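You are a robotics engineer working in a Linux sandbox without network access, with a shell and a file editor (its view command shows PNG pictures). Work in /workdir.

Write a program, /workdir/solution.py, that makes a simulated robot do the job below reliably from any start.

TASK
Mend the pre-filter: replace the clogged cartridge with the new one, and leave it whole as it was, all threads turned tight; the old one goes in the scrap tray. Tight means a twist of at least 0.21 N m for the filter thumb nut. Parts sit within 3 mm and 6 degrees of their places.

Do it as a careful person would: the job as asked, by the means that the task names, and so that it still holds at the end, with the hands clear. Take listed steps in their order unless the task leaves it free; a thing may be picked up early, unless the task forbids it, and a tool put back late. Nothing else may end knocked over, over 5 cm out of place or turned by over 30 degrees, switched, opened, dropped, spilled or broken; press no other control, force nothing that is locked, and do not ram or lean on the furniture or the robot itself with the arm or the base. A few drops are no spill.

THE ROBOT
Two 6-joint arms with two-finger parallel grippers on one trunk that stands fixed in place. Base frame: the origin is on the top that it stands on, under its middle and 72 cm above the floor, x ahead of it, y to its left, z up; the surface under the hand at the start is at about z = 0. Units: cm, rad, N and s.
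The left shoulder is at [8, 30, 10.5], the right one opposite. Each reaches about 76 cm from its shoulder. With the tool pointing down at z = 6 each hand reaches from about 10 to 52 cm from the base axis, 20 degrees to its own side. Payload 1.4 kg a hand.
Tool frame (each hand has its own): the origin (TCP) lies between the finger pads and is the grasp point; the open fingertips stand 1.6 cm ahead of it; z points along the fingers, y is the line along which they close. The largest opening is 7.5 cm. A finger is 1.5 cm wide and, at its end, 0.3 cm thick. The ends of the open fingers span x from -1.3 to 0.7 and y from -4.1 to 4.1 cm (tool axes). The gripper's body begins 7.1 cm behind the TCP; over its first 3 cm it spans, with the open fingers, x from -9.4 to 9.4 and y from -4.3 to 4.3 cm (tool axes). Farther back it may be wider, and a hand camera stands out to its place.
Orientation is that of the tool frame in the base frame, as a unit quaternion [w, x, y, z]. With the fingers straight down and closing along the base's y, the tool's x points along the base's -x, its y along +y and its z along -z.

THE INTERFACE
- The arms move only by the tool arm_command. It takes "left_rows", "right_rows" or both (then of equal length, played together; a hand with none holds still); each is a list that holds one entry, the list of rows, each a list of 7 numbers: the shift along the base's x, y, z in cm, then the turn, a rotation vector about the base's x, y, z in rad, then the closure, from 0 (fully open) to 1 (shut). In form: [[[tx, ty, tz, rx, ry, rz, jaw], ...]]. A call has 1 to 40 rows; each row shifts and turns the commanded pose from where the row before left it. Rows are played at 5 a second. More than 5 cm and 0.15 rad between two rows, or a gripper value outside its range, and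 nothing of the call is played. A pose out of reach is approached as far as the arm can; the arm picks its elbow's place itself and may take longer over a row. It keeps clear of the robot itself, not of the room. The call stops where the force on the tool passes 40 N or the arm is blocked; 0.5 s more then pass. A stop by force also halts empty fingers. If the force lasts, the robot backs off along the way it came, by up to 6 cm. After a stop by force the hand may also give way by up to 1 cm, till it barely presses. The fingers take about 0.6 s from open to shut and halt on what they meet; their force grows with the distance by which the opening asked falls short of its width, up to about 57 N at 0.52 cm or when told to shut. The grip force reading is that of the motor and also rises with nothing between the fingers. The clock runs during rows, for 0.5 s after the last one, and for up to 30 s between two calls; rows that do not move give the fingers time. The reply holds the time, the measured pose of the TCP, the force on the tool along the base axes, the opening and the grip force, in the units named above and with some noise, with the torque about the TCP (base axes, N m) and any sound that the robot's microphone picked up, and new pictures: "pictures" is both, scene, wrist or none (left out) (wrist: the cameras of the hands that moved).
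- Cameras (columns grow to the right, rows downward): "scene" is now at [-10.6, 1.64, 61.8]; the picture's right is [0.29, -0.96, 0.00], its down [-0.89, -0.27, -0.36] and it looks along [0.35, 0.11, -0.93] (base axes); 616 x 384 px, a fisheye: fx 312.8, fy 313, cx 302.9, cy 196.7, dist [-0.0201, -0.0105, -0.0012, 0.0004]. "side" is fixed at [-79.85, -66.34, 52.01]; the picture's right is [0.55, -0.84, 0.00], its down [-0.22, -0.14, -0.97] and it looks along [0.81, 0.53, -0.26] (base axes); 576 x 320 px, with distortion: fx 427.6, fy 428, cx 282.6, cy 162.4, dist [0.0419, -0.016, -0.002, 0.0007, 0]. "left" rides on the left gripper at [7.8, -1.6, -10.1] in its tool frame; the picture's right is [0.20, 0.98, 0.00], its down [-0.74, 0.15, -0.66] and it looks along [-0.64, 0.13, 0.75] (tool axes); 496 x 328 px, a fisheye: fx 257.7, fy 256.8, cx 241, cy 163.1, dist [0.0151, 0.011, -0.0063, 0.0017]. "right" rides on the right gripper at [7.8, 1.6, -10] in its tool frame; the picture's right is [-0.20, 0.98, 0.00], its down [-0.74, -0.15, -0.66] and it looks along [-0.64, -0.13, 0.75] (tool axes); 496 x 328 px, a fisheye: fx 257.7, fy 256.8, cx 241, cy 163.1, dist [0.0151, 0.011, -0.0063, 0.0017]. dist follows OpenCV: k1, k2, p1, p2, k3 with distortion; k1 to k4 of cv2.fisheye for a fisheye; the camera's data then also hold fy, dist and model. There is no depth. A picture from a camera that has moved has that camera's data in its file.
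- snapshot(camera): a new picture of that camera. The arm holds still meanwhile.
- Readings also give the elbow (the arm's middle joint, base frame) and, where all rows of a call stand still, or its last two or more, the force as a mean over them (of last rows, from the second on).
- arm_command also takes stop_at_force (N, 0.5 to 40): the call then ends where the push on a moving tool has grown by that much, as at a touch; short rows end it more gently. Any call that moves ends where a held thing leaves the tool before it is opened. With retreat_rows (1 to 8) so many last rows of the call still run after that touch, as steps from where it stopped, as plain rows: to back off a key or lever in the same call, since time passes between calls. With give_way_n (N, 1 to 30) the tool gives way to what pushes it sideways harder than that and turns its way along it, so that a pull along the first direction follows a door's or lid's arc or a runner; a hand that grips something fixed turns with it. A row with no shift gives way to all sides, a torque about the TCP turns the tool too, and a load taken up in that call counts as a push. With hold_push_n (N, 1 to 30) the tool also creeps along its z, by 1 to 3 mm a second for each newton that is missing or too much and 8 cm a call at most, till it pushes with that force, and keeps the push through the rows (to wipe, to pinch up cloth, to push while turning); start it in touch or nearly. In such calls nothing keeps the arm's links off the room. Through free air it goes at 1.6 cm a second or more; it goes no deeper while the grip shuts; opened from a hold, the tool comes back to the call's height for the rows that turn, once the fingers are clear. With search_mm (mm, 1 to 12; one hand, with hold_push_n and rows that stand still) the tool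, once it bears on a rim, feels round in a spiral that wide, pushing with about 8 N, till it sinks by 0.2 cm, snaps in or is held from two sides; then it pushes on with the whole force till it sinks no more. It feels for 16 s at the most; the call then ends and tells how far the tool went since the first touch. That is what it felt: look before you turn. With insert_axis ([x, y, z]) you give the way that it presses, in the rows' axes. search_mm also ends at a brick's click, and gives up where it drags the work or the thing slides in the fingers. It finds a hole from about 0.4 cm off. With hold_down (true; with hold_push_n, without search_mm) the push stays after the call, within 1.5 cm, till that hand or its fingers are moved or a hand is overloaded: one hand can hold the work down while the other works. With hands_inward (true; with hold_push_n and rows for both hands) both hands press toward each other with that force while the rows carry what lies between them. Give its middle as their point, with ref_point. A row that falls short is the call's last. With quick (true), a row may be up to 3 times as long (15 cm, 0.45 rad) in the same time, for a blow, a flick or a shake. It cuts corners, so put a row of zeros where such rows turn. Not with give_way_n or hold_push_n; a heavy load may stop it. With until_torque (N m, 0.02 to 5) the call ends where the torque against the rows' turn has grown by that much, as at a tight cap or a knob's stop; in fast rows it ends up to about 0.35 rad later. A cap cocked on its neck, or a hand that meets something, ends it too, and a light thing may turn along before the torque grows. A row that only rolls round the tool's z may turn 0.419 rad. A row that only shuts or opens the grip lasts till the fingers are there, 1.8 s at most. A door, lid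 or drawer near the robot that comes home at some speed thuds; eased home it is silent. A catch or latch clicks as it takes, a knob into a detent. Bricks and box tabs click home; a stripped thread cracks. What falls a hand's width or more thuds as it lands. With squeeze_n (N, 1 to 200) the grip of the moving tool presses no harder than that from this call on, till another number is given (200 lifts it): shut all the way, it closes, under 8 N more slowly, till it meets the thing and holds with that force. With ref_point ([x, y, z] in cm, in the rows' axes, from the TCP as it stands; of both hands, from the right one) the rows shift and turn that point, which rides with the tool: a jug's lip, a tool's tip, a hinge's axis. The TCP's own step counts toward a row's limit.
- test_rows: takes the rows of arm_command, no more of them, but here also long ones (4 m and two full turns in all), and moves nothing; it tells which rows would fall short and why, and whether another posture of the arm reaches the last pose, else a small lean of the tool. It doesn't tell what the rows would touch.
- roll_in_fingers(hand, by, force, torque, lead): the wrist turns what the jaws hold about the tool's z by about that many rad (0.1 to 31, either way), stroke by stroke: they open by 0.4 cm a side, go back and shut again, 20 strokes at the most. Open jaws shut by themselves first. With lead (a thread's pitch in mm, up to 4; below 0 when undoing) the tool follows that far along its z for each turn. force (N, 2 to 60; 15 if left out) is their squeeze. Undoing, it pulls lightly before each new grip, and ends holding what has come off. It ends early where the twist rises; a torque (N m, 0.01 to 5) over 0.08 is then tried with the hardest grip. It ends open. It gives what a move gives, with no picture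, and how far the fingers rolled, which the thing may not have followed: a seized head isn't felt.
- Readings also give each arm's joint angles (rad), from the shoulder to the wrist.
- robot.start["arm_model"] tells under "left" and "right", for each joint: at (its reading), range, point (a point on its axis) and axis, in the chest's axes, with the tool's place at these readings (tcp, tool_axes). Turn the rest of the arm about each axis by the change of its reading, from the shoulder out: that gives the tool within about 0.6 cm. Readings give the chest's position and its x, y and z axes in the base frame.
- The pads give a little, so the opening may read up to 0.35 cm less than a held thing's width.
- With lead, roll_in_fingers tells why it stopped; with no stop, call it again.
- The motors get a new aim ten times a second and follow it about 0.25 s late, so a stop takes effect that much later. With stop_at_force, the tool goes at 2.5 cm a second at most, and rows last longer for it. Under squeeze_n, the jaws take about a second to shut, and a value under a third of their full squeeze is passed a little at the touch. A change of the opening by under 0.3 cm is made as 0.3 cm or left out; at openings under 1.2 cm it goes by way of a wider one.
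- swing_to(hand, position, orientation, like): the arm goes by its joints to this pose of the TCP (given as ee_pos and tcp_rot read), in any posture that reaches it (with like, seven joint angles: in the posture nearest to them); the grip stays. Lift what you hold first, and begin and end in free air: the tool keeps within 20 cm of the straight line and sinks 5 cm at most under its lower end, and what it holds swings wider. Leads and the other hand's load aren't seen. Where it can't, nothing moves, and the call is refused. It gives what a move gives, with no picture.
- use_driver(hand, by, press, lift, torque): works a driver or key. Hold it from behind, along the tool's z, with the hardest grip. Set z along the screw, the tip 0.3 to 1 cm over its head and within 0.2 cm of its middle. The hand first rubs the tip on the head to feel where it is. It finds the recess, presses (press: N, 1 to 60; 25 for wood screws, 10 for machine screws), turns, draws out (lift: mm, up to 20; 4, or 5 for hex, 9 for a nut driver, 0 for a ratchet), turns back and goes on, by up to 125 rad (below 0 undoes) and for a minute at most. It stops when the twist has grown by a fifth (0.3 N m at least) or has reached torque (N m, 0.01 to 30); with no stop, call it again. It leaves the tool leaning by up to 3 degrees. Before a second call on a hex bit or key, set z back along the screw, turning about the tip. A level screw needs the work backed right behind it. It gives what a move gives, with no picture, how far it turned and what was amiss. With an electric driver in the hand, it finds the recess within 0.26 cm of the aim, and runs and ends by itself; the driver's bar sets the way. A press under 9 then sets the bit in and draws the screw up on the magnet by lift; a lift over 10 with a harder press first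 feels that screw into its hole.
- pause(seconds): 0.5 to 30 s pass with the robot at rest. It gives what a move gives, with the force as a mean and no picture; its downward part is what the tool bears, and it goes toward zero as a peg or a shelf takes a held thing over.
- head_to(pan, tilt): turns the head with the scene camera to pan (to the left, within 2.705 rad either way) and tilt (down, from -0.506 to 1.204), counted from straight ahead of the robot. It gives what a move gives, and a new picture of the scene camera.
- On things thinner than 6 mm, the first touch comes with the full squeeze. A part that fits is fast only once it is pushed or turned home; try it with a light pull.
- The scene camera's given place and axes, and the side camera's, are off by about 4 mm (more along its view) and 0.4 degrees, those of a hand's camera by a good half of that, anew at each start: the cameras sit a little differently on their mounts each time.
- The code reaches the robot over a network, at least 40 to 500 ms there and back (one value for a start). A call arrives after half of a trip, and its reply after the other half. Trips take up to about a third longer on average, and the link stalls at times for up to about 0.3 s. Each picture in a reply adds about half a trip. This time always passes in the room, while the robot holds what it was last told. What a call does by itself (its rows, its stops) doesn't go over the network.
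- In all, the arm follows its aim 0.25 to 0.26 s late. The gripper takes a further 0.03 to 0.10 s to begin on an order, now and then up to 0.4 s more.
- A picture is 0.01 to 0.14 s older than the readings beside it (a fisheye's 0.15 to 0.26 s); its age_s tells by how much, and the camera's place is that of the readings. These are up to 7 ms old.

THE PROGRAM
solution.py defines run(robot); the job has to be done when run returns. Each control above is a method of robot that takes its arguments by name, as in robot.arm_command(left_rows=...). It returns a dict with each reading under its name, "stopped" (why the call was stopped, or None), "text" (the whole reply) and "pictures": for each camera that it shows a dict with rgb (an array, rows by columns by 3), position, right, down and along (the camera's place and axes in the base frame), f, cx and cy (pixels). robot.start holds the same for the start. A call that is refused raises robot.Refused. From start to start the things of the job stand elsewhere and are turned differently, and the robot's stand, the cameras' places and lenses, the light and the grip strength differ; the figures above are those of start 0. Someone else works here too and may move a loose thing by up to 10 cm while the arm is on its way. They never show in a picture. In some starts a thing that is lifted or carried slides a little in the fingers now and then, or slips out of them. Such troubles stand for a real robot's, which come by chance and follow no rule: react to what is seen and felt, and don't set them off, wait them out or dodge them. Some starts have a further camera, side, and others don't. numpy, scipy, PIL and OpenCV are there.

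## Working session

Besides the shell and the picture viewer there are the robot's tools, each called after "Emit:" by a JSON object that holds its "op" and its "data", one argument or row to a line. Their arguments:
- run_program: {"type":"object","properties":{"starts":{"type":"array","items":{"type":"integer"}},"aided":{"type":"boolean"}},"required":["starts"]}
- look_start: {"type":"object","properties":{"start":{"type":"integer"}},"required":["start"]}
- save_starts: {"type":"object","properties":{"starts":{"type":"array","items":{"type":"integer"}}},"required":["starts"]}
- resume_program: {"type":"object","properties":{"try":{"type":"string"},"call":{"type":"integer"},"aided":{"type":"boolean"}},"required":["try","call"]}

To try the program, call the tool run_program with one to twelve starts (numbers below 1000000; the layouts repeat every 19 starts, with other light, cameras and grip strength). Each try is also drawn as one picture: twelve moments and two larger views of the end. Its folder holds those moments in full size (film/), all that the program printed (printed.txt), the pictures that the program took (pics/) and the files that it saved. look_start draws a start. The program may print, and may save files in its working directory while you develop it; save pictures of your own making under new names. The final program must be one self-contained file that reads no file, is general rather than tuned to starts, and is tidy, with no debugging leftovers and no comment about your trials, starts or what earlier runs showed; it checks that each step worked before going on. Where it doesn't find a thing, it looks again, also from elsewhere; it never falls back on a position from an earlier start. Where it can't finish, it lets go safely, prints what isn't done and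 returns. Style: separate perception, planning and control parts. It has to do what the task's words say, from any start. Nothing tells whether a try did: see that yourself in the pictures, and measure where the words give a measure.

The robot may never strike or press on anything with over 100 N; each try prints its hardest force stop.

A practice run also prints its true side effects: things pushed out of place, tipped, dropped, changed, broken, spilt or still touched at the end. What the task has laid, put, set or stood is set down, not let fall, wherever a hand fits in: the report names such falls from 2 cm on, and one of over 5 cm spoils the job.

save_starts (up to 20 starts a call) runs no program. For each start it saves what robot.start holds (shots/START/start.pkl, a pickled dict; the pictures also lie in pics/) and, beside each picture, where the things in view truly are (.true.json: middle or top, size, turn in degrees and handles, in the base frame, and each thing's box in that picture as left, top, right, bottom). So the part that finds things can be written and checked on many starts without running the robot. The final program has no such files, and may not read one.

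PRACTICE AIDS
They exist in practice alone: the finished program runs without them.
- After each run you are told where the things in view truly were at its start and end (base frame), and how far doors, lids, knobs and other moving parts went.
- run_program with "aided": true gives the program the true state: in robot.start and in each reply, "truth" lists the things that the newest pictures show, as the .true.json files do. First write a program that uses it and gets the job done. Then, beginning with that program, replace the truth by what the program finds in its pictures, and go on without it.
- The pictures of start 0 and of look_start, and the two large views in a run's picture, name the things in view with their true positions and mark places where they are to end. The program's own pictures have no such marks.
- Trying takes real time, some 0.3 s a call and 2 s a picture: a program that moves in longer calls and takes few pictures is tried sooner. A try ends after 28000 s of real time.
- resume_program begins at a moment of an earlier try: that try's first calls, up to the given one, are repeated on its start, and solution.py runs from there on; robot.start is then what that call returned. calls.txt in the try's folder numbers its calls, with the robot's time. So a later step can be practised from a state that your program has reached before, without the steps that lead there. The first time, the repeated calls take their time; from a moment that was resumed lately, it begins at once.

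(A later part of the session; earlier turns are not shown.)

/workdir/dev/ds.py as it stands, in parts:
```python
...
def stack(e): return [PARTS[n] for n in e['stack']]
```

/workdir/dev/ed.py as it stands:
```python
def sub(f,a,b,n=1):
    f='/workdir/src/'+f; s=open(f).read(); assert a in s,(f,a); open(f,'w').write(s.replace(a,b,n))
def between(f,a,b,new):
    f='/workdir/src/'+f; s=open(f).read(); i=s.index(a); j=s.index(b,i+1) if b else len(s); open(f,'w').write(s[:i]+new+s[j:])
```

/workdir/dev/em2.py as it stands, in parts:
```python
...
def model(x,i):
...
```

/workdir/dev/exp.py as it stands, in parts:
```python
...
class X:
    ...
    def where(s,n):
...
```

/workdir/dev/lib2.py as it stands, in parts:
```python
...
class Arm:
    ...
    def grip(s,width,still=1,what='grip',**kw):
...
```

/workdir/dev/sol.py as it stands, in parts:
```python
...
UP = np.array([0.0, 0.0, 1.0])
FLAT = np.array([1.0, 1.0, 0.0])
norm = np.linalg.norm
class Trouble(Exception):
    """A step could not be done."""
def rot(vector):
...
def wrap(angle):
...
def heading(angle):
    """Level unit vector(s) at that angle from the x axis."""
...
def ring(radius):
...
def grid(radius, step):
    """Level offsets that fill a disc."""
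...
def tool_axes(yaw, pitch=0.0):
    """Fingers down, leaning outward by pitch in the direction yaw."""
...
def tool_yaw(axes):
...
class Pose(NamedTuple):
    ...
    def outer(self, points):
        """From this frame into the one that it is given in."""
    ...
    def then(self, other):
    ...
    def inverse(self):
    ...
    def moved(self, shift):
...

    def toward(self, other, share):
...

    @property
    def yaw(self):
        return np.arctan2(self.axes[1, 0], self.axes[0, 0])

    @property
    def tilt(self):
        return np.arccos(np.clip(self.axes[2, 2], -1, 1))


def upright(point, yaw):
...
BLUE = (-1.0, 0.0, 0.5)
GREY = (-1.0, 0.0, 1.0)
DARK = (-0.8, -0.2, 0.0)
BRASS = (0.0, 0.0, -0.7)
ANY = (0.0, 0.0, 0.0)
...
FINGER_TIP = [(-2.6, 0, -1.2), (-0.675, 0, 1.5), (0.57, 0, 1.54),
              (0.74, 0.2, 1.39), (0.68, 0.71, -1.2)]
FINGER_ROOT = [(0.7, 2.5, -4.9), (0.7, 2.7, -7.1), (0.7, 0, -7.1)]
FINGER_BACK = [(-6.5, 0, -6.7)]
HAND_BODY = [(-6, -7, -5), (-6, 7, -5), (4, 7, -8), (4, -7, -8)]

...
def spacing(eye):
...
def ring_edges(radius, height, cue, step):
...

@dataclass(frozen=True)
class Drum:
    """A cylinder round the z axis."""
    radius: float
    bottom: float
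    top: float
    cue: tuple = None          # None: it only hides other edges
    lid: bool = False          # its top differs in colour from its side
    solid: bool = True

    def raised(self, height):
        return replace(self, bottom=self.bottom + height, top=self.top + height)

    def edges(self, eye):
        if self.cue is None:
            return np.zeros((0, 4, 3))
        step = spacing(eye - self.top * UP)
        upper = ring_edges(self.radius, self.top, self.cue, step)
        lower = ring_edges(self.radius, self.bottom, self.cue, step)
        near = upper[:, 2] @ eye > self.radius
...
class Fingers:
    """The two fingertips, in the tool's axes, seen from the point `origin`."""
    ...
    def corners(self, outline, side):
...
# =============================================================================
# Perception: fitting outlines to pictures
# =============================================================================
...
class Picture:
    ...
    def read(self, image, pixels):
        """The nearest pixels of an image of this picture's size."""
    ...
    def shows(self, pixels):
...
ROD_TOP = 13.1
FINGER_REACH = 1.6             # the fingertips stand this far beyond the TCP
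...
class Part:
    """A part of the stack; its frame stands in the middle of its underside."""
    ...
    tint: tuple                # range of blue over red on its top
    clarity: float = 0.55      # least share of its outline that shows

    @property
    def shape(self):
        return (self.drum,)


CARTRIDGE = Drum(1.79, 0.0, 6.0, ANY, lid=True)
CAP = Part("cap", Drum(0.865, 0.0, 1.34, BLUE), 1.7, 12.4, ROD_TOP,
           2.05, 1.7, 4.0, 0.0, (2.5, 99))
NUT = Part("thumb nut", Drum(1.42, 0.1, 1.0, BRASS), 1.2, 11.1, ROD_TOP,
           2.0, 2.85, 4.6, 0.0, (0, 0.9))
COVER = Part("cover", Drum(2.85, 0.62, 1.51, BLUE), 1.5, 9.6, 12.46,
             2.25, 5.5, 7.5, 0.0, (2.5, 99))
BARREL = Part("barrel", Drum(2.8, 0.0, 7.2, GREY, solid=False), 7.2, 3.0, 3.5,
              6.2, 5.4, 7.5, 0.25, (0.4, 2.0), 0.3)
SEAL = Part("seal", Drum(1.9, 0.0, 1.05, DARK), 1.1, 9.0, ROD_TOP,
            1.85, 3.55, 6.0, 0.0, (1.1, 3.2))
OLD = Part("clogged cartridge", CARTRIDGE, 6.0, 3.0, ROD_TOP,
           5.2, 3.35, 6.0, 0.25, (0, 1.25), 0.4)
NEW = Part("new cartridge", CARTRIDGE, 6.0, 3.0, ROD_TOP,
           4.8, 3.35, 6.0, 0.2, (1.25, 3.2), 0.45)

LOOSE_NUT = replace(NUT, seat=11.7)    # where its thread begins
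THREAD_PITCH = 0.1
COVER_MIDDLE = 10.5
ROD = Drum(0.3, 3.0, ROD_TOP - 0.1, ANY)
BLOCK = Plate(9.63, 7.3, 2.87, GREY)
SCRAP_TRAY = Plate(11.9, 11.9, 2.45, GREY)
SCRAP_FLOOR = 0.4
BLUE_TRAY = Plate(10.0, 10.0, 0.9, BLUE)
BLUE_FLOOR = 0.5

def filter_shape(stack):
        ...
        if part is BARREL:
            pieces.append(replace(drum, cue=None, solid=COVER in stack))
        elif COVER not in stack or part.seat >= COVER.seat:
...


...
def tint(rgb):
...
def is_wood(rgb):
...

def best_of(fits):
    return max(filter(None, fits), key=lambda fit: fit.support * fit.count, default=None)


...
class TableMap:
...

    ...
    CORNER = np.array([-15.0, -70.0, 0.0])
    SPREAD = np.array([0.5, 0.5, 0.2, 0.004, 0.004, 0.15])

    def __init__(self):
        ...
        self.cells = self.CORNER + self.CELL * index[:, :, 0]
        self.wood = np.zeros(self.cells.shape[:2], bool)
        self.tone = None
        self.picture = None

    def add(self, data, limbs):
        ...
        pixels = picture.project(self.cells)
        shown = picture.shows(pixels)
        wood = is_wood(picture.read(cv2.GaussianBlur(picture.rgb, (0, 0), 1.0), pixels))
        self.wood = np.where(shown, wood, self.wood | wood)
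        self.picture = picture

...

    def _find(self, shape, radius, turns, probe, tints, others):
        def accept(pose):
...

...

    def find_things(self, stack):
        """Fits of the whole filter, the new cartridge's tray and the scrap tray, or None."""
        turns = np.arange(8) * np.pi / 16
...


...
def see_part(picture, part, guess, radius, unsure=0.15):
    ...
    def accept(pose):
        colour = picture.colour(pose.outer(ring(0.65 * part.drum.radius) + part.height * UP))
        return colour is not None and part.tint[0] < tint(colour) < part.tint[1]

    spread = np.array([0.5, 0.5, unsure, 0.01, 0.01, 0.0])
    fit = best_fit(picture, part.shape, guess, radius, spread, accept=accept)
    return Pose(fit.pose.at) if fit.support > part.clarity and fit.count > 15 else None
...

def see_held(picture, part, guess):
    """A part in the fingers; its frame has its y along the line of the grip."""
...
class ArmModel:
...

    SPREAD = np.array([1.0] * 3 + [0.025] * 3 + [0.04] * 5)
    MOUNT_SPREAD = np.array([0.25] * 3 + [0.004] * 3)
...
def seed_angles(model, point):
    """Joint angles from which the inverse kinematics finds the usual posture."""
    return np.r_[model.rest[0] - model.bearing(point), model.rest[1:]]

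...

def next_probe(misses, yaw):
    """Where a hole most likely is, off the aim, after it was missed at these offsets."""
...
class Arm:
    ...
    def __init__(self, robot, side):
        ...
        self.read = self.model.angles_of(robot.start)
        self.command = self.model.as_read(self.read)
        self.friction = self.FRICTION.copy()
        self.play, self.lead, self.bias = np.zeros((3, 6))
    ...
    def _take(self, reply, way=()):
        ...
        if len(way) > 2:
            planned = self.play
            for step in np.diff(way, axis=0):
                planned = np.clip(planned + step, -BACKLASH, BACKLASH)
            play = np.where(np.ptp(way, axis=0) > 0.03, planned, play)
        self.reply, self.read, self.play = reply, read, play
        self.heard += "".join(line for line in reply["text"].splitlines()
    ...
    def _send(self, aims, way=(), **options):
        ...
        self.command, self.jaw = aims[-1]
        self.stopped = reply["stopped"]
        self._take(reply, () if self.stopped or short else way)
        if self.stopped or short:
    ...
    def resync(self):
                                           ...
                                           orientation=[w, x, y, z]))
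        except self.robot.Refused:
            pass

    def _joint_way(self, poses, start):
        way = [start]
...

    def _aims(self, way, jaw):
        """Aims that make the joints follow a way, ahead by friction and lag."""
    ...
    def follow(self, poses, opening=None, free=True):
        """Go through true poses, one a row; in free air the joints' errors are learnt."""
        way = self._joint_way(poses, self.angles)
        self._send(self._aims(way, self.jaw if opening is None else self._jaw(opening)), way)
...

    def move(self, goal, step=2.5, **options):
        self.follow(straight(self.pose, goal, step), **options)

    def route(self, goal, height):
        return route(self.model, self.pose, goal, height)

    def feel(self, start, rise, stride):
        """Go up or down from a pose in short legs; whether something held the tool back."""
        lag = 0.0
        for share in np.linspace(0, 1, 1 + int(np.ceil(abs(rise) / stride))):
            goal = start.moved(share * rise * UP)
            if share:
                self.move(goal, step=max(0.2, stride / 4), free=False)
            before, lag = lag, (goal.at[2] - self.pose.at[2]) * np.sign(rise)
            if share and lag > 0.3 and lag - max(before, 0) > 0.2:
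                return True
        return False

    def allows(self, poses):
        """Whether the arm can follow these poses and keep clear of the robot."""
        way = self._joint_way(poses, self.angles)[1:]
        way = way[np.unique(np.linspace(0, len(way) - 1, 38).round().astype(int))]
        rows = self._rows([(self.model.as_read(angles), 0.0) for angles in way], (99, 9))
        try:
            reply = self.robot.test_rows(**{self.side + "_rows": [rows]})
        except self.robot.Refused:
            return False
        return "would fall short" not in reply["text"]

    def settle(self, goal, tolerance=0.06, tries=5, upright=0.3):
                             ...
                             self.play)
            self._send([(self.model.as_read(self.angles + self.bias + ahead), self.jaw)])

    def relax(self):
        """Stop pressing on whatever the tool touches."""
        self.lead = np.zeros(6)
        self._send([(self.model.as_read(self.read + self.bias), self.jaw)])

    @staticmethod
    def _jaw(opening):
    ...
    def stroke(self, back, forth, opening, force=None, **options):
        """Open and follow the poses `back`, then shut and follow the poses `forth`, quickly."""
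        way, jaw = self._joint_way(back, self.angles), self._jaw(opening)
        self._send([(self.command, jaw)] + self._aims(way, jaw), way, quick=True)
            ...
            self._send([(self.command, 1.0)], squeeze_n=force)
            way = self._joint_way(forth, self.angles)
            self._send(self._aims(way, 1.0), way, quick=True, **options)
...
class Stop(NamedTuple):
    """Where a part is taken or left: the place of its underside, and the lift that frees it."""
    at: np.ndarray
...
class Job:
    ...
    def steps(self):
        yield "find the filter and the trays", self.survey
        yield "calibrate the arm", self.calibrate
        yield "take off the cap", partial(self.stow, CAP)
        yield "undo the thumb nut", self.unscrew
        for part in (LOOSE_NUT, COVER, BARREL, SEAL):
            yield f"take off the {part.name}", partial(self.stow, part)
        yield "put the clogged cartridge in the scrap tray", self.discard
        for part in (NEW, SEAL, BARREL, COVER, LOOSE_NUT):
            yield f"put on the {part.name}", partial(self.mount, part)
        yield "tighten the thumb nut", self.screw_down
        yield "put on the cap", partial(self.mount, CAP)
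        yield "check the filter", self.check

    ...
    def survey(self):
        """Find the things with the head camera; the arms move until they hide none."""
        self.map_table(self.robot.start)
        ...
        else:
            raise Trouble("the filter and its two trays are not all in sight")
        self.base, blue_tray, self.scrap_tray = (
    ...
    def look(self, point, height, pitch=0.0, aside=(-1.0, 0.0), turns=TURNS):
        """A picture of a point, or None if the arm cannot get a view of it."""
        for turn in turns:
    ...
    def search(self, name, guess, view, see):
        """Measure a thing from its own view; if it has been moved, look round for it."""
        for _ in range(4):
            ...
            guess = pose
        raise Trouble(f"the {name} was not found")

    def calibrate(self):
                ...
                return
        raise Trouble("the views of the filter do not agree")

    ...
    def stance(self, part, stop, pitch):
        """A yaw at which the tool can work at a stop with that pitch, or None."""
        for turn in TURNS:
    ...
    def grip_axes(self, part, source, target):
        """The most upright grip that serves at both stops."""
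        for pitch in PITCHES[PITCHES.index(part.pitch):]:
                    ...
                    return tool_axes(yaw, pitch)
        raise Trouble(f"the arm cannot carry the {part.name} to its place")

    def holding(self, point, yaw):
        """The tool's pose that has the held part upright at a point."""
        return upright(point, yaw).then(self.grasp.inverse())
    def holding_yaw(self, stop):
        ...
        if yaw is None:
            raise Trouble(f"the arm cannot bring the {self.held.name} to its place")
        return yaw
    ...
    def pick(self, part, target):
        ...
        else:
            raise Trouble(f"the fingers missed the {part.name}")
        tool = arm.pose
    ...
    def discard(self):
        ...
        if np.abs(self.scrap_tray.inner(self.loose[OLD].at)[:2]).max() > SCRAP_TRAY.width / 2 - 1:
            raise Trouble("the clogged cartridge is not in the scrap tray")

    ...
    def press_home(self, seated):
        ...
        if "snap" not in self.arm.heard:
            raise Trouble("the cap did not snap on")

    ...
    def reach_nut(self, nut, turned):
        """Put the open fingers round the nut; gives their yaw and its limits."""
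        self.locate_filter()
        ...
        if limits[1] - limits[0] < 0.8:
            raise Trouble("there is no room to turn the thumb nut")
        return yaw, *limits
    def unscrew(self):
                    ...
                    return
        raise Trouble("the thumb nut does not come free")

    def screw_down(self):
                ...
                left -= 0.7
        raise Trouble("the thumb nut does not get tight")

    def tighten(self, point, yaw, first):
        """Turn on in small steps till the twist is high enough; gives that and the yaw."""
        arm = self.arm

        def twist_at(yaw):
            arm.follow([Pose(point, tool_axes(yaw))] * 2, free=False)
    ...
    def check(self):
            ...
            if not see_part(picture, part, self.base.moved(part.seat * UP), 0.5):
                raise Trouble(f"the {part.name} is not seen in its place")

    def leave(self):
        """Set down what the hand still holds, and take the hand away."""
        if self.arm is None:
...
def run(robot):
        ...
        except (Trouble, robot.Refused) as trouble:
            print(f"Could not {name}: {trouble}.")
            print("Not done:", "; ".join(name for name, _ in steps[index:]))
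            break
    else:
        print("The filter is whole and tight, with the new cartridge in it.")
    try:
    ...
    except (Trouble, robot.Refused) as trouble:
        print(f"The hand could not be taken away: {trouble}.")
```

View /workdir/runs/014_start37/film.png

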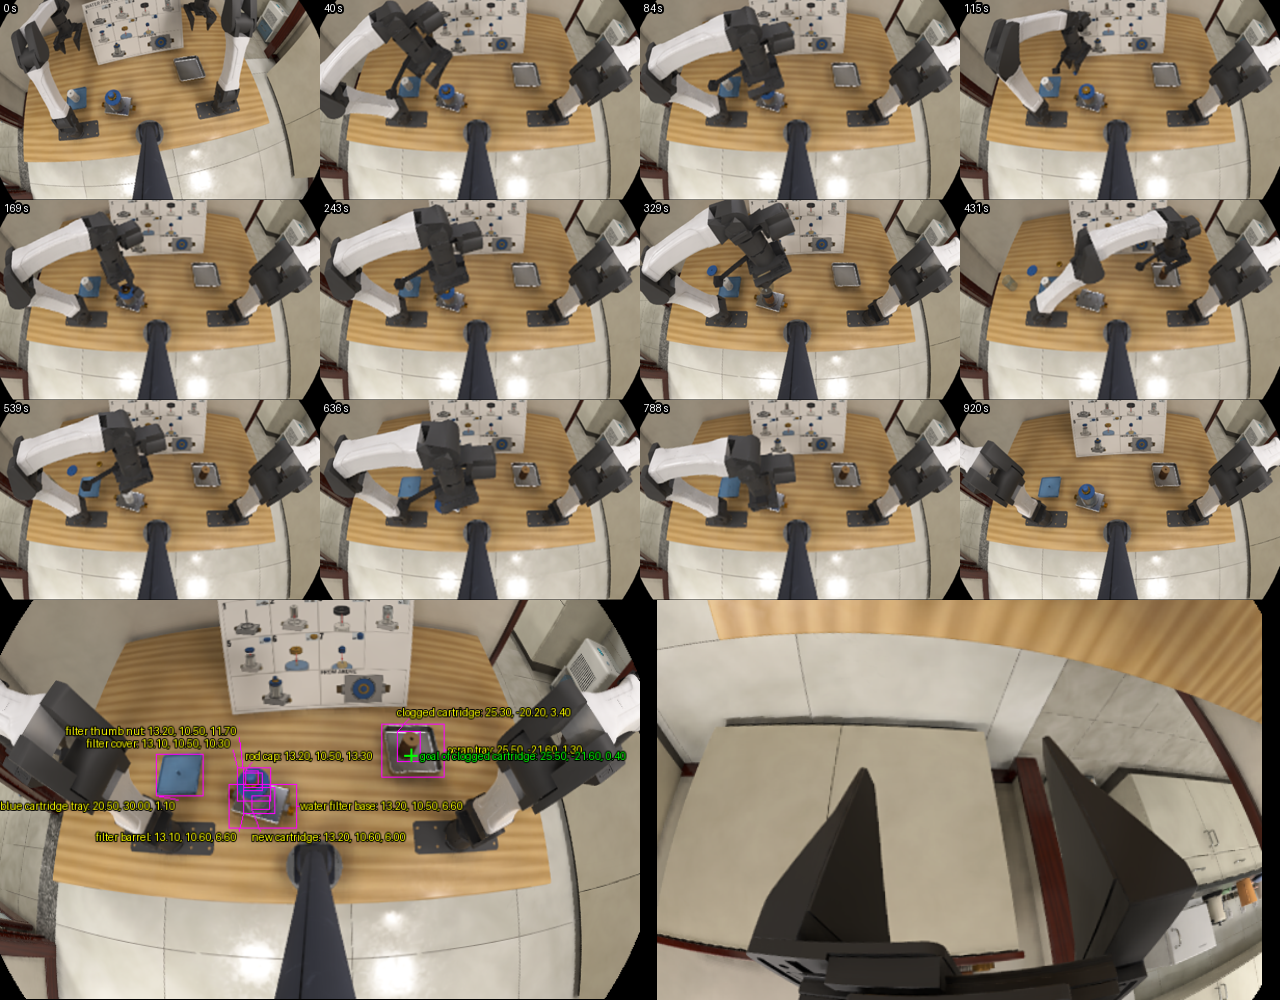

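```bash
cd /workdir; cp -r src dev/src_014; cd dev; cat > e20.py <<'EOF'
from ed import *
# ---- shapes
sub('20_shapes.py','''@dataclass(frozen=True)
class Plate:''','''@dataclass(frozen=True)
class Rim:
    """The top of a clear tube's wall, which is all of the tube that shows."""
    radius: float
    bore: float
    top: float

    def edges(self, eye):
        step = spacing(eye - self.top * UP)
        inner = ring_edges(self.bore, self.top, GLASS, step)
        inner[:, 2] *= -1
        return np.concatenate([ring_edges(self.radius, self.top, GLASS, step), inner])

    def hides(self, eye, points):
        return np.zeros(len(points), bool)


@dataclass(frozen=True)
class Plate:''')
sub('20_shapes.py','DARK = (-0.8','GLASS = (-2.5, 0.5, 1.5)\nDARK = (-0.8')
sub('20_shapes.py','''HAND_BODY = [''','''HAND_UNDERSIDE = [(x, y, -7.1) for x in (-9.4, -4.7, 0, 4.7, 9.4) for y in (-4.3, 0, 4.3)]
HAND_BODY = [''')
# ---- parts
between('25_parts.py','    clarity: float','LOOSE_NUT =','''    clarity: float = 0.55      # least share of its outline that shows
    squeeze: float = 30.0
    rim: Rim = None

    @property
    def shape(self):
        return (self.rim or self.drum,)

    @property
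    def top_ring(self):
        """Points on its top face."""
        radius = (self.rim.radius + self.rim.bore) / 2 if self.rim else 0.65 * self.drum.radius
        return ring(radius) + self.height * UP


CARTRIDGE = Drum(1.79, 0.0, 6.0, ANY, lid=True)
CAP = Part("cap", Drum(0.865, 0.0, 1.34, BLUE), 1.7, 12.4, ROD_TOP,
           2.05, 1.7, 4.0, 0.0, (2.0, 99))
NUT = Part("thumb nut", Drum(1.42, 0.1, 1.0, BRASS), 1.2, 11.1, ROD_TOP,
           2.0, 2.85, 4.6, 0.0, (0, 0.9))
COVER = Part("cover", Drum(2.85, 0.62, 1.51, BLUE), 1.5, 9.6, 12.46,
             2.55, 5.6, 7.5, 0.0, (1.9, 99))
BARREL = Part("barrel", Drum(2.8, 0.0, 7.2, solid=False), 7.2, 3.0, 3.5,
              6.2, 5.4, 7.5, 0.25, (0.8, 2.4), 0.45, rim=Rim(2.8, 2.5, 7.2))
SEAL = Part("seal", Drum(1.9, 0.0, 1.05, DARK), 1.1, 9.0, ROD_TOP,
            2.05, 3.6, 6.0, 0.0, (1.1, 3.2), squeeze=16.0)
OLD = Part("clogged cartridge", CARTRIDGE, 6.0, 3.0, ROD_TOP,
           5.2, 3.35, 6.0, 0.25, (0, 1.25), 0.4)
NEW = Part("new cartridge", CARTRIDGE, 6.0, 3.0, ROD_TOP,
           4.8, 3.35, 6.0, 0.2, (1.25, 3.2), 0.45)

''')
sub('25_parts.py','''THREAD_PITCH = 0.1
''','''THREAD_PITCH = 0.1
FULL_THREAD = 2 * np.pi * (LOOSE_NUT.seat - NUT.seat) / THREAD_PITCH
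''')
sub('25_parts.py','''BLUE_TRAY = Plate(10.0, 10.0, 0.9, BLUE)
''','''FILTER_BULK = (Drum(6.5, 0.0, 3.0), Drum(3.0, 0.0, CAP.seat + CAP.height))
BLUE_TRAY_WIDTH = 10.0
''')
sub('25_parts.py','replace(drum, cue=None, solid=COVER in stack)','replace(drum, solid=COVER in stack)')
# ---- map
sub('30_map.py','''def best_of(''','''def is_tray_blue(rgb):
    return ((tint(rgb) > 2.1) & (rgb[..., 2] > 0.7)
            & (np.abs(rgb[..., 1] - 0.57 * rgb[..., 2]) < 0.1 * rgb[..., 2]))


def best_of(''')
sub('30_map.py','''        self.wood = np.zeros(self.cells.shape[:2], bool)
''','''        self.wood, self.blue = np.zeros((2, *self.cells.shape[:2]), bool)
        self.rise = np.zeros(self.wood.shape)
''')
between('30_map.py','        shown = picture.shows(pixels)\n','        self.picture = picture','''        colours = picture.read(cv2.GaussianBlur(picture.rgb, (0, 0), 1.0), pixels)
        self.wood = is_wood(colours) | (self.wood & ~picture.shows(pixels))
        self.blue |= is_tray_blue(colours)
        self.rise = self.STEEPEST * self.CELL * ndimage.distance_transform_edt(~self.wood)
''')
sub('30_map.py','''    SPREAD = np.array([0.5, 0.5, 0.2''','''    STEEPEST = 1.4             # a large thing is taken to rise so fast from its edge
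    SPREAD = np.array([0.5, 0.5, 0.2''')
between('30_map.py','    def _find(',None,'''    def _find(self, shape, radius, turns, probe, tints, taken=()):
        def accept(pose):
            colour = self.picture.colour(pose.outer(probe))
            return (colour is not None and tints[0] < tint(colour) < tints[1]
                    and self._stands_free(pose.at)
                    and all(norm(pose.at - point) > 9 for point in taken))

        fits = [best_fit(self.picture, shape, Pose(point), radius, self.SPREAD,
                         turns=turns, accept=accept) for point in self._islands()]
        return best_of(fit for fit in fits if fit.support > 0.5 and fit.count > 20)

    def find_filter(self, stack):
        return self._find(filter_shape(stack), 7, np.arange(12) * np.pi / 12,
                          ring(2.3) + NUT.seat * UP, COVER.tint)

    def find_scrap_tray(self, taken):
        return self._find((SCRAP_TRAY,), 4, np.arange(8) * np.pi / 16,
                          grid(4, 1), (0.9, 2.4), taken)

    def find_blue_tray(self, base):
        """The middle of the largest blue patch that is not the filter's cover, or None."""
        eye, cover = self.picture.pose.at, base + COVER_MIDDLE * UP
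        behind_cover = eye + (cover - eye) * eye[2] / (eye[2] - cover[2])
        blue = self.blue & (norm(self.cells - behind_cover, axis=-1) > 5.5)
        share = ndimage.uniform_filter(blue.astype(float), int(BLUE_TRAY_WIDTH / self.CELL))
        for index in np.argsort(-share, axis=None)[:np.count_nonzero(share > 0.2)]:
            point = self.cells.reshape(-1, 3)[index]
            if self._stands_free(point):
                return self.cells[blue & (norm(self.cells - point, axis=-1) < 8)].mean(0)
        return None
''')
# ---- see
sub('35_see.py','pose.outer(ring(0.65 * part.drum.radius) + part.height * UP)','pose.outer(part.top_ring)')
sub('35_see.py','''    spread = np.array([0.5, 0.5, unsure, 0.01, 0.01, 0.0])
''','''    spread = np.array([0.5, 0.5, unsure if radius <= NEAR else 0.5, 0.01, 0.01, 0.0])
''')
between('35_see.py','def see_held',None,'''def see_held(picture, part, guess, unsure):
    """A part in the fingers; its frame has its y along the line of the grip."""
    fit = picture.fit(part.shape, guess, np.array([0.3, 0.08, unsure, 0.01, 0.02, 0.0]))
    return fit.pose if fit.support > (1.0 if part.rim else 0.6) * part.clarity else None
''')
# ---- model
sub('40_model.py','[1.0] * 3 + [0.025] * 3 + [0.04] * 5','[1.0] * 3 + [0.003, 0.008, 0.025] + [0.04] * 5')
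# ---- plan
sub('50_plan.py','model.rest[0] - model.bearing(point)','model.rest[0] + model.hinges[0, 2] * model.bearing(point)')
between('50_plan.py','def next_probe',None,'''def crowding(table, things, pose, opening):
    """How far the hand at a pose reaches into the room of (drum, place) things and the map."""
    fingers = [Fingers(opening, np.zeros(3)).corners(FINGER_TIP + FINGER_ROOT, side)
               for side in (-1, 1)]
    body, hand = pose.outer(HAND_UNDERSIDE), pose.outer(np.vstack([HAND_UNDERSIDE, *fingers]))
    gaps = [body[:, 2] - table.read(table.rise, body)]
    for drum, place in things:
        gaps.append(np.maximum(norm((hand - place) * FLAT, axis=1) - drum.radius,
                               hand[:, 2] - drum.top))
    return max(0.0, 2.0 - np.concatenate(gaps).min())


def legs(rise, stride):
    """Heights on the way up or down by `rise`, at most `stride` apart."""
    return np.linspace(0, rise, 1 + int(np.ceil(abs(rise) / stride)))[1:]


def next_probe(misses, yaw):
    """Where a hole most likely is, off the aim, after it was missed at these offsets."""
    places, play = grid(0.6, 0.03), 0.09
    local = places @ rot(yaw * UP) / (0.16, 0.12, 1)
    odds = (1 + (local ** 2).sum(1) / 6) ** -4
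    for miss in misses:
        odds *= 1 - 0.85 * np.exp(-(norm(places - miss * FLAT, axis=1) / play) ** 4)
    caught = norm(places[:, None] - places, axis=-1) < play + 0.01
    return places[(caught @ odds).argmax()]
''')
# ---- arm
sub('60_arm.py','''        self.command = self.model.as_read(self.read)
        self.friction''','''        self.planned = self.read           # where the last move was to end
        self.command = self.model.as_read(self.read)
        self.friction''')
sub('60_arm.py','''    @property
    def width(self):''','''    @property
    def goal(self):
        return self.model.pose(self.planned)

    @property
    def width(self):''')
sub('60_arm.py','''            planned = self.play
            for step in np.diff(way, axis=0):
                planned = np.clip(planned + step, -BACKLASH, BACKLASH)
            play = np.where(np.ptp(way, axis=0) > 0.03, planned, play)
''','''            driven = self.play
            for step in np.diff(way, axis=0):
                driven = np.clip(driven + step, -BACKLASH, BACKLASH)
            play = np.where(np.ptp(way, axis=0) > 0.008, driven, play)
''')
sub('60_arm.py','''        self.stopped = reply["stopped"]
''','''        self.planned = way[-1] if len(way) else self.planned
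        self.stopped = reply["stopped"]
''')
sub('60_arm.py','''        except self.robot.Refused:
            pass
''','''        except self.robot.Refused:
            pass
        self.planned = self.angles
''')
between('60_arm.py','    def _joint_way','    def _aims','''    def _joint_way(self, poses):
        way = [self.planned]
        for pose in poses:
            way.append(self.model.solve(pose, way[-1])[0])
        return np.array(way)

''')
sub('60_arm.py','self._joint_way(poses, self.angles)','self._joint_way(poses)',2)
sub('60_arm.py','self._joint_way(back, self.angles)','self._joint_way(back)')
sub('60_arm.py','self._joint_way(forth, self.angles)','self._joint_way(forth)')
between('60_arm.py','    def move(','    def allows','''    def move(self, goal, step=2.5, **options):
        self.follow(straight(self.goal, goal, step), **options)

    def route(self, goal, height=None):
        """A way to a pose that keeps to a height, or to the present one."""
        return route(self.model, self.goal, goal, height or self.goal.at[2])

    def feel(self, start, rise, stride):
        """Go up or down from a pose in short legs; whether something held the tool back."""
        lag = (start.at[2] - self.pose.at[2]) * np.sign(rise)
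        for leg in legs(rise, stride):
            goal = start.moved(leg * UP)
            self.move(goal, step=max(0.2, stride / 4), free=False)
            before, lag = lag, (goal.at[2] - self.pose.at[2]) * np.sign(rise)
            if lag > min(max(before, 0.1) + 0.2, 0.8):
                return True
        return False

    def peck(self, top, depth):
        """Go up to a pose and then down by `depth`, each joint always from the same side."""
        up = straight(self.goal, self.goal.moved((top.at[2] - self.goal.at[2]) * UP), 0.5)
        way = self._joint_way([*up, top, *straight(top, top.moved(-depth * UP), 0.3)])
        rising, falling = np.split(way, [len(up) + 1])
        wound = falling[0] - np.where(falling[-1] < falling[0] - 0.002, -0.012, 0.012)
        way = np.vstack([rising, wound, wound, falling[0], falling])
        self._send(self._aims(way, self.jaw), way)

''')
sub('60_arm.py','''self.bias + ahead), self.jaw)])
''','''self.bias + ahead), self.jaw)])
            self.planned = self.angles
''')
sub('60_arm.py','''self.read + self.bias), self.jaw)])
''','''self.read + self.bias), self.jaw)])
        self.planned = self.angles
''')
EOF
python e20.py && cat > ../src/70_job.py <<'EOF'


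# =============================================================================
# The job
# =============================================================================

class Stop(NamedTuple):
    """Where a part is taken or left: the place of its underside, and the lift that frees it."""
    at: np.ndarray
    lift: float


class Job:
    ATTEMPTS = 4
    HEAD_TILT = 1.2
    HOVER = 0.7                # a part waits so far over its gate, and is pressed as far on
    TIGHT = 0.30               # N m beyond the wrist's friction; 0.21 is asked for

    def __init__(self, robot):
        self.robot = robot
        self.arms = [Arm(robot, side) for side in ("left", "right")]
        self.arm = self.model = None
        self.table = TableMap()
        self.base = self.scrap_tray = None
        self.stack = [OLD, SEAL, BARREL, COVER, NUT, CAP]
        self.loose = {}        # poses of the parts that stand on the table
        self.held = None
        self.grasp = None      # pose of the held part in the tool's frame
        self.undone = 0.0      # angle by which the thumb nut is undone

    def steps(self):
        yield "find the filter and the trays", self.survey
        yield "calibrate the arm", self.calibrate
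        yield "take off the cap", partial(self.stow, CAP)
        yield "undo the thumb nut", self.unscrew
        for part in (LOOSE_NUT, COVER, BARREL, SEAL):
            yield f"take off the {part.name}", partial(self.stow, part)
        yield "put the clogged cartridge in the scrap tray", self.discard
        for part in (NEW, SEAL, BARREL, COVER, LOOSE_NUT):
            yield f"put on the {part.name}", partial(self.mount, part)
        yield "tighten the thumb nut", self.screw_down
        yield "put on the cap", partial(self.mount, CAP)
        yield "check the filter", self.check

    def attempt(self, step):
        """Do a step; after a failure, free the hand and try it again."""
        for count in range(1, self.ATTEMPTS + 1):
            try:
                if count > 1:
                    self.recover()
                return step()
            except (Trouble, self.robot.Refused):
                if count == self.ATTEMPTS:
                    raise

    # ---- looking ------------------------------------------------------------

    @property
    def safe_height(self):
        return SAFE_HEIGHT + max(FINGER_REACH, self.held.grip if self.held else 0)

    @property
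    def held_pose(self):
        return self.arm.pose.then(self.grasp)

    @property
    def blockers(self):
        return [((replace(self.held.drum, solid=True),), self.held_pose)] if self.held else []

    def map_table(self, reply):
        limbs = [ball for arm in self.arms for ball in arm.model.limbs(arm.angles)]
        self.table.add(reply["pictures"]["scene"], limbs)

    def survey(self):
        """Find the things with the head camera; the arms move until they hide none."""
        base = blue_tray = scrap_tray = None
        for outward, pan in ((None, 0.0), (0.0, 0.0), (PARKED, 0.0), (-0.8, 0.4), (PARKED, -0.4)):
            for arm in self.arms:
                if outward is None:
                    arm.resync()
                else:
                    self.park(arm, outward)
            self.map_table(self.robot.head_to(pan=pan, tilt=self.HEAD_TILT))
            base = best_of([base, self.table.find_filter(self.stack)])
            blue_tray = base and self.table.find_blue_tray(base.pose.at)
            if blue_tray is not None:
                taken = (base.pose.at, blue_tray)
                scrap_tray = best_of([scrap_tray, self.table.find_scrap_tray(taken)])
                if scrap_tray and outward == PARKED:
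                    break
        else:
            raise Trouble("the filter and its two trays are not all in sight")
        self.base, self.scrap_tray = (upright(fit.pose.at * FLAT, fit.pose.yaw)
                                      for fit in (base, scrap_tray))
        self.loose[NEW] = Pose(blue_tray + BLUE_FLOOR * UP)
        self.arm = choose_arm(self.arms, self.base.at, (blue_tray, self.scrap_tray.at))
        self.model = self.arm.model

    def roomiest(self, poses, point, opening):
        """Tool poses for work at a point, those that keep clear of other things first."""
        things = [(drum, self.base.at) for drum in FILTER_BULK]
        things += [(part.drum, pose.at) for part, pose in self.loose.items()]
        things = [thing for thing in things if norm((thing[1] - point) * FLAT) > 2]
        return sorted(filter(None, poses),
                      key=lambda pose: int(crowding(self.table, things, pose, opening) / 0.7))

    def look(self, point, height, pitch=0.0, aside=(-1.0, 0.0), turns=TURNS):
        """A picture of a point, or None if the arm cannot get a view of it."""
        views = [vantage(self.model, point, height, turn, pitch, aside) for turn in turns]
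        for pose in self.roomiest(views, point, self.arm.width):
            way = self.arm.route(pose, self.safe_height)
            if self.arm.allows(way):
                self.arm.follow(way)
                return self.arm.picture(self.shoot())
        return None

    def shoot(self):
        data = self.arm.shoot()
        if self.arm.wood is None:
            self.arm.wood = 1.0
            self.arm.wood = self.arm.picture(data).colour(self.table.wood_near(self.base.at, 25))
        return data

    def search(self, name, guess, view, see):
        """Measure a thing from its own view; if it has been moved, look round for it."""
        for _ in range(4):
            picture = view(guess.at)
            pose = picture and see(picture, guess=guess, radius=NEAR)
            if pose:
                return pose
            pose = picture and see(picture, guess=guess, radius=FAR)
            for point in lookouts(self.model, guess.at):
                if pose:
                    break
                picture = self.look(point, self.safe_height + 3)
                pose = picture and see(picture, guess=guess, radius=FAR)
            if not pose:
                break
            guess = pose.moved((guess.at[2] - pose.at[2]) * UP)
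        raise Trouble(f"the {name} was not found")

    def calibrate(self):
        """Correct the arm's model from views of the filter."""
        def see(picture, guess, radius):
            fit = see_landmark(picture, self.stack, guess, radius + 2)
            return fit and upright(fit.pose.at * FLAT, fit.pose.yaw)

        def view(point):
            return self.look(point + COVER_MIDDLE * UP, 20.5, 0.2)

        landmark, sightings = self.base.at, []
        self.base = self.search("filter", self.base, view, see)
        if norm(self.base.at - landmark) > 4:
            landmark = self.base.at
        for height, turn, pitch, aside in CALIBRATION_VIEWS:
            if not self.look(self.base.at + COVER_MIDDLE * UP, height, pitch, aside, [turn]):
                continue
            self.model.fit_mount(self.arm.data, self.arm.width, self.arm.wood)
            picture = self.arm.picture(self.arm.data)
            fit = see_landmark(picture, self.stack, self.base, NEAR)
            if fit:
                sightings.append(self.model.sighting(self.arm.angles, picture, fit, COVER_MIDDLE))
                place, misfit = self.model.calibrate(sightings, landmark, 0.5)
                self.base = upright(place, fit.pose.yaw)
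        if len(sightings) < 5 or misfit > 0.22:
            raise Trouble("the views of the filter do not agree")

    def view_filter(self, point):
        aside = (-2.0, self.held.drum.radius + 3.0 if self.held else 0.0)
        return self.look(point + COVER_MIDDLE * UP, self.safe_height, aside=aside)

    def locate_filter(self):
        """Measure the filter anew; unless it has moved, the earlier measures still count."""
        def see(picture, **where):
            return see_filter(picture, self.stack, blockers=self.blockers, **where)

        seen = self.search("filter", self.base, self.view_filter, see)
        self.base = self.base.toward(seen, 0.4 if norm(seen.at - self.base.at) < 0.45 else 1.0)

    def locate_part(self, part):
        height = max(10.5, part.height + 5)
        self.loose[part] = self.search(
            part.name, self.loose[part],
            lambda point: self.look(point + part.height / 2 * UP, height, aside=(0.0, 0.0)),
            partial(see_part, part=part, unsure=0.6 if part is NEW else 0.15))

    def locate_scrap_tray(self):
        self.scrap_tray = self.search(
            "scrap tray", self.scrap_tray,
            lambda point: self.look(point, self.safe_height, aside=(0.0, 0.0)),
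            lambda picture, **where: see_scrap_tray(picture, blockers=self.blockers, **where))

    def measure_grasp(self, unsure):
        """Look at the held part, whose depth in the fingers is known to within `unsure`."""
        picture = self.arm.picture(self.arm.shoot(), between_fingers=self.held is not BARREL)
        pose = see_held(picture, self.held, self.held_pose, unsure)
        if pose:
            self.grasp = self.arm.pose.inverse().then(pose)

    # ---- carrying -----------------------------------------------------------

    def park(self, arm, outward=PARKED):
        bearing = outward if arm.side == "left" else -outward
        arm.follow(arm.route(parking(arm.model, bearing), SAFE_HEIGHT + FINGER_REACH))

    def on_rod(self, part):
        return Stop(self.base.at + part.seat * UP, ROD_TOP + 0.8 - part.seat)

    def free_spot(self, part):
        self.map_table(self.robot.snapshot(camera="scene"))
        return Stop(choose_spot(self.model, self.table, part, self.base.at, self.loose), 3.0)

    def in_scrap_tray(self, farther):
        outward = heading(self.model.bearing(self.scrap_tray.at))
        return Stop(self.scrap_tray.at * FLAT + farther * outward + SCRAP_FLOOR * UP, 3.0)

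    def stance(self, part, stop, pitch):
        """A yaw at which the tool can work at a stop with that pitch, or None."""
        bearing = self.model.bearing(stop.at)
        poses = [Pose(stop.at + part.grip * UP, tool_axes(bearing + turn, pitch)) for turn in TURNS]
        for low in self.roomiest(poses, stop.at, part.opening):
            high = low.moved(stop.lift * UP)
            if (reachable(self.model, (low, high)) and self.arm.allows(
                    self.arm.route(high, self.safe_height) + straight(high, low.moved(-0.5 * UP)))):
                return bearing + wrap(tool_yaw(low.axes) - bearing)
        return None

    def grip_axes(self, part, source, target):
        """The most upright grip that serves at both stops."""
        for pitch in PITCHES[PITCHES.index(part.pitch):]:
            if self.stance(part, target, pitch) is not None:
                yaw = self.stance(part, source, pitch)
                if yaw is not None:
                    return tool_axes(yaw, pitch)
        raise Trouble(f"the arm cannot carry the {part.name} to its place")

    def holding(self, point, yaw):
        """The tool's pose that has the held part upright at a point."""
        return upright(point, yaw).then(self.grasp.inverse())

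    def holding_yaw(self, stop):
        yaw = self.stance(self.held, stop, np.arccos(-self.grasp.axes[2, 2]))
        if yaw is None:
            raise Trouble(f"the arm cannot bring the {self.held.name} to its place")
        return yaw

    def reach_down(self, goal, opening):
        """From a view of a thing to the pose that takes it; whether the hand got there."""
        arm = self.arm
        arm.follow(arm.route(goal.moved(UP)), opening)
        arm.move(goal, step=0.3)
        arm.settle(goal, 0.12, tries=4, upright=1.0)
        return -0.2 < arm.pose.at[2] - goal.at[2] < 0.35

    def pick(self, part, target):
        """Take a part from the rod or the table, with a grip that suits its target."""
        arm = self.arm
        for _ in range(3):
            if part in self.stack:
                self.locate_filter()
                source = self.on_rod(part)
            else:
                self.locate_part(part)
                source = Stop(self.loose[part].at, 3.0)
            axes = self.grip_axes(part, source, target)
            if self.reach_down(Pose(source.at + part.grip * UP, axes), part.opening):
                arm.shut(part.squeeze)
                if abs(arm.width - part.width) < 0.45:
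                    return self.lift(part, source, axes)
                arm.open(part.opening)
        raise Trouble(f"the fingers missed the {part.name}")

    def lift(self, part, source, axes):
        arm, tool = self.arm, self.arm.pose
        pose = upright(source.at, tool_yaw(tool.axes))
        middle = pose.inner(tool.at)[1] * pose.axes[:, 1]
        self.held, self.grasp = part, tool.inverse().then(pose.moved(middle))
        arm.load = arm.width
        if part in self.stack:
            self.stack.remove(part)
        self.loose.pop(part, None)
        lifted = Pose(source.at + (part.grip + source.lift) * UP, axes)
        start = tool.toward(lifted, min(1.0, 2.0 / source.lift))
        arm.follow(straight(tool, start, 0.4) + straight(start, lifted, 1.0), free=False)
        if lifted.at[2] - arm.pose.at[2] > 0.7:
            arm.move(tool, step=0.3, free=False)
            arm.open(part.opening)
            raise Trouble(f"the {part.name} is stuck")

    def release(self):
        part, pose = self.held, self.held_pose
        self.arm.relax()
        self.arm.open(part.opening)
        self.held = None
        if norm((pose.at - self.base.at) * FLAT) < 1.0:
            self.stack.append(part)
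        else:
            self.loose[part] = Pose(pose.at)
        self.arm.move(raised_to(self.model, self.arm.pose, pose.at[2] + part.height + 3.5))

    def set_down(self, stop):
        arm = self.arm
        hover = self.holding(stop.at + 1.6 * UP, self.holding_yaw(stop))
        arm.follow(arm.route(hover, self.safe_height))
        if not arm.feel(hover, -3.6, 0.4):
            raise Trouble(f"nothing bears the {self.held.name}")
        self.release()

    def stow(self, part):
        if part in self.stack:
            spot = self.free_spot(part)
            self.pick(part, spot)
            self.set_down(spot)

    def discard(self):
        self.pick(OLD, self.in_scrap_tray(1.0))
        self.locate_scrap_tray()
        self.set_down(self.in_scrap_tray(-1.5))
        self.locate_scrap_tray()
        place = self.scrap_tray.inner(self.loose[OLD].at)
        if np.abs(place[:2]).max() > SCRAP_TRAY.width / 2 - CARTRIDGE.radius:
            raise Trouble("the clogged cartridge is not in the scrap tray")

    def recover(self):
        """Free the hand: set down what it holds, or note where it has lost it."""
        arm, part = self.arm, self.held
        if arm is None:
            return
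        arm.relax()
        last = self.held_pose.at if part else None
        over_rod = part and norm((last - self.base.at) * FLAT) < 1.5
        if arm.load:
            if over_rod and last[2] < ROD_TOP + 0.8:
                arm.move(arm.goal.moved((ROD_TOP + 0.8 - last[2]) * UP), step=0.5, free=False)
            self.set_down(self.free_spot(part))
            return
        arm.open(part.opening if part else max(arm.width + 2, NUT.opening))
        if part:
            self.held = None
            self.loose[part] = Pose(last * FLAT)
            if over_rod and (last[2] < ROD_TOP or self.sits_on_rod(part)):
                del self.loose[part]
                self.stack.append(part)

    def sits_on_rod(self, part):
        picture = self.view_filter(self.base.at)
        return picture and see_part(picture, part, self.base.moved(part.seat * UP), 0.5, 0.3)

    # ---- assembling ---------------------------------------------------------

    def mount(self, part):
        self.pick(part, self.on_rod(part))
        if part is BARREL:
            self.measure_grasp(0.3)
        self.locate_filter()
        self.arm.heard = ""
        yaw = self.holding_yaw(self.on_rod(part))
        self.find_hole(yaw, self.gauge(yaw))
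        self.slide_down()
        if part is CAP:
            self.press_home()
        self.base = self.base.moved(0.3 * (self.held_pose.at - self.base.at) * FLAT)
        self.release()

    @property
    def level(self):
        """Height of the held part over its gate."""
        return self.held_pose.at[2] - self.held.gate

    def waiting(self, yaw):
        """The tool's pose that has the held part just over its gate."""
        return self.holding(self.base.at + (self.held.gate + self.HOVER) * UP, yaw)

    def gauge(self, yaw):
        """Rest the held part on its gate, beside its hole; gives the hand's drift on the way."""
        arm, part = self.arm, self.held
        over = self.holding(self.base.at + (ROD_TOP + 0.8) * UP, yaw)
        arm.follow(arm.route(over))
        if arm.feel(over, part.gate + self.HOVER - ROD_TOP - 0.8, 1.0) and self.level > 1.2:
            raise Trouble(f"something is in the way of the {part.name}")
        for side in (1, -1):
            aim = self.waiting(yaw).moved(0.35 * side * heading(yaw + np.pi / 2))
            arm.peck(aim, 2 * self.HOVER + 0.2)
            if self.level > -0.55:
                drift = (arm.pose.at - aim.at) * FLAT
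                self.regauge(yaw)
                return drift
        raise Trouble(f"the {part.name} does not touch the filter")

    def regauge(self, yaw):
        """The held part rests on its gate, which tells how deep it lies in the fingers."""
        arm = self.arm
        self.grasp = arm.pose.inverse().then(self.held_pose.moved(-self.level * UP))
        arm.move(self.waiting(yaw), step=0.4, free=False)
        if self.held is not BARREL:
            self.measure_grasp(0.03)

    def find_hole(self, yaw, drift):
        """Try the likeliest places in turn till the held part sinks through its gate."""
        arm, misses = self.arm, []
        for _ in range(26):
            centred = self.waiting(yaw)
            aim = centred.moved(next_probe([miss - centred.at for miss in misses], yaw) - drift)
            arm.peck(aim, 2 * self.HOVER)
            if self.level < -0.3:
                return
            misses.append(arm.pose.at)
            drift = (drift + (arm.pose.at - aim.at) * FLAT) / 2
            if self.level > 0.25:
                self.regauge(yaw)
                misses = []
        raise Trouble(f"the {self.held.name} does not go onto the rod")

    def slide_down(self):
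        """Lower the held part to its seat, easing it sideways where it catches."""
        arm, part, line = self.arm, self.held, self.arm.goal
        for count in range(10):
            rest = self.held_pose.at[2] - part.seat
            if count and rest < 0.35:
                return
            start = line.moved((arm.pose.at[2] - line.at[2]) * UP)
            if count:
                start = start.moved(0.4 * UP + 0.2 * heading(np.array(2.4 * count)))
                arm.move(start, step=0.3, free=False)
                rest += 0.4
            arm.feel(start, -rest - 0.5, 1.2)
        raise Trouble(f"the {part.name} does not reach its seat")

    def press_home(self):
        arm, touching = self.arm, self.arm.goal
        for depth in np.arange(0.2, 1.9, 0.3):
            snapped = "snap" in arm.heard
            arm.move(touching.moved(-depth * UP), step=0.15, free=False)
            if snapped:
                return
        if "snap" not in arm.heard:
            raise Trouble("the cap did not snap on")

    # ---- the thumb nut ------------------------------------------------------

    def nut_point(self, further=0.0):
        """Where the TCP goes to turn the nut, once it is undone by that angle more."""
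        rise = np.clip(self.undone + further, 0, FULL_THREAD) * THREAD_PITCH / (2 * np.pi)
        return self.base.at + (NUT.seat + rise + 1.85) * UP

    def reach_nut(self):
        """Put the open fingers round the nut; gives their yaw and its limits."""
        self.locate_filter()
        point, bearing = self.nut_point(), self.model.bearing(self.base.at)
        yaw = self.stance(NUT, Stop(point - NUT.grip * UP, 0.5), 0.0)
        if yaw is None or not self.reach_down(Pose(point, tool_axes(yaw)), NUT.opening):
            raise Trouble("the hand cannot stand upright over the thumb nut")
        limits = []
        for sign in (-1, 1):
            ends = bearing + sign * np.arange(1.75, sign * (yaw - bearing), -0.2)
            ways = ((end, roll(point, yaw, end + sign * 0.08)) for end in ends)
            limits.append(next((end for end, way in ways if reachable(self.model, way)
                                and self.arm.allows(way)), yaw))
        if limits[1] - limits[0] < 0.8:
            raise Trouble("there is no room to turn the thumb nut")
        return yaw, *limits

    def check_nut_grip(self):
        if abs(self.arm.width - NUT.width) > 0.45:
            raise Trouble("the fingers missed the thumb nut")

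    def unscrew(self):
        arm = self.arm
        yaw, low, high = self.reach_nut()
        while self.undone < 2 * FULL_THREAD:
            point, end = self.nut_point(), self.nut_point(high - low)
            arm.stroke(roll(point, yaw, low), roll(point, low, high, end[2] - point[2]),
                       NUT.opening, 15 if self.undone else 30)
            self.check_nut_grip()
            yaw, self.undone = high, self.undone + high - low
            if self.undone > 1.12 * FULL_THREAD:
                gripping = arm.goal
                fast = arm.feel(gripping, 0.9, 0.9)
                arm.move(gripping, step=0.3, free=False)
                if not fast:
                    arm.open(NUT.opening)
                    self.stack[-1], self.undone = LOOSE_NUT, FULL_THREAD
                    return
        raise Trouble("the thumb nut does not come free")

    def screw_down(self):
        arm = self.arm
        yaw, low, high = self.reach_nut()
        middle = (low + high) / 2
        while self.undone > -FULL_THREAD:
            point, end = self.nut_point(), self.nut_point(low - high)
            arm.stroke(roll(point, yaw, high), roll(point - 0.1 * UP, high, low, end[2] - point[2]),
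                       NUT.opening, 12, until_torque=0.2)
            self.check_nut_grip()
            yaw = middle + wrap(tool_yaw(arm.pose.axes) - middle)
            self.undone -= high - yaw
            if arm.stopped:
                tight, yaw = self.tighten(yaw, middle + 0.35)
                if tight:
                    arm.relax()
                    arm.open(NUT.opening)
                    self.stack[-1] = NUT
                    return
                self.undone -= 0.7
        raise Trouble("the thumb nut does not get tight")

    def tighten(self, yaw, first):
        """Turn on in small steps till the twist is high enough; gives that and the yaw.

        The hand presses down meanwhile, so that the filter does not turn along.
        """
        arm, point = self.arm, self.nut_point()

        def twist_at(yaw, press):
            arm.follow([Pose(point - press * UP, tool_axes(yaw))] * 2, free=False)
            return arm.twist

        arm.stroke(roll(point, yaw, first), [], NUT.opening)
        arm.settle(Pose(point, tool_axes(first)), 0.08, tries=3, upright=1.0)
        yaws = first - 0.025 * np.arange(1, 32)
        friction = np.mean([twist_at(yaw, 0.0) for yaw in yaws[:5]][1:])
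        arm.shut(50)
        twists = []
        for yaw in yaws[5:]:
            twists.append(twist_at(yaw, 0.45) - friction)
            if len(twists) > 2 and np.mean(twists[-3:]) > self.TIGHT:
                return True, yaw
        return False, yaw

    # ---- the end ------------------------------------------------------------

    def check(self):
        self.locate_filter()
        for part in (COVER, CAP):
            if not self.sits_on_rod(part):
                raise Trouble(f"the {part.name} is not seen in its place")

    def leave(self):
        """Set down what the hand still holds, and take the hand away."""
        if self.arm:
            self.recover()
            self.park(self.arm)


def run(robot):
    job = Job(robot)
    steps = list(job.steps())
    for index, (name, step) in enumerate(steps):
        try:
            job.attempt(step)
        except (Trouble, robot.Refused) as trouble:
            print(f"Could not {name}: {trouble}.")
            print("Not done:", "; ".join(name for name, _ in steps[index:]))
            break
    else:
        print("The filter is whole and tight, with the new cartridge in it.")
    try:
        job.attempt(job.leave)
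    except (Trouble, robot.Refused) as trouble:
        print(f"The hand could not be taken away: {trouble}.")
EOF
python - <<'EOF'
s=open('/workdir/src/70_job.py').read(); open('/workdir/src/70_job.py','w').write(s[1:])
EOF
python build.py; python -c "import sol"; python -m pyflakes sol.py 2>&1 | head
```

```text
python3.13: No module named pyflakes
```

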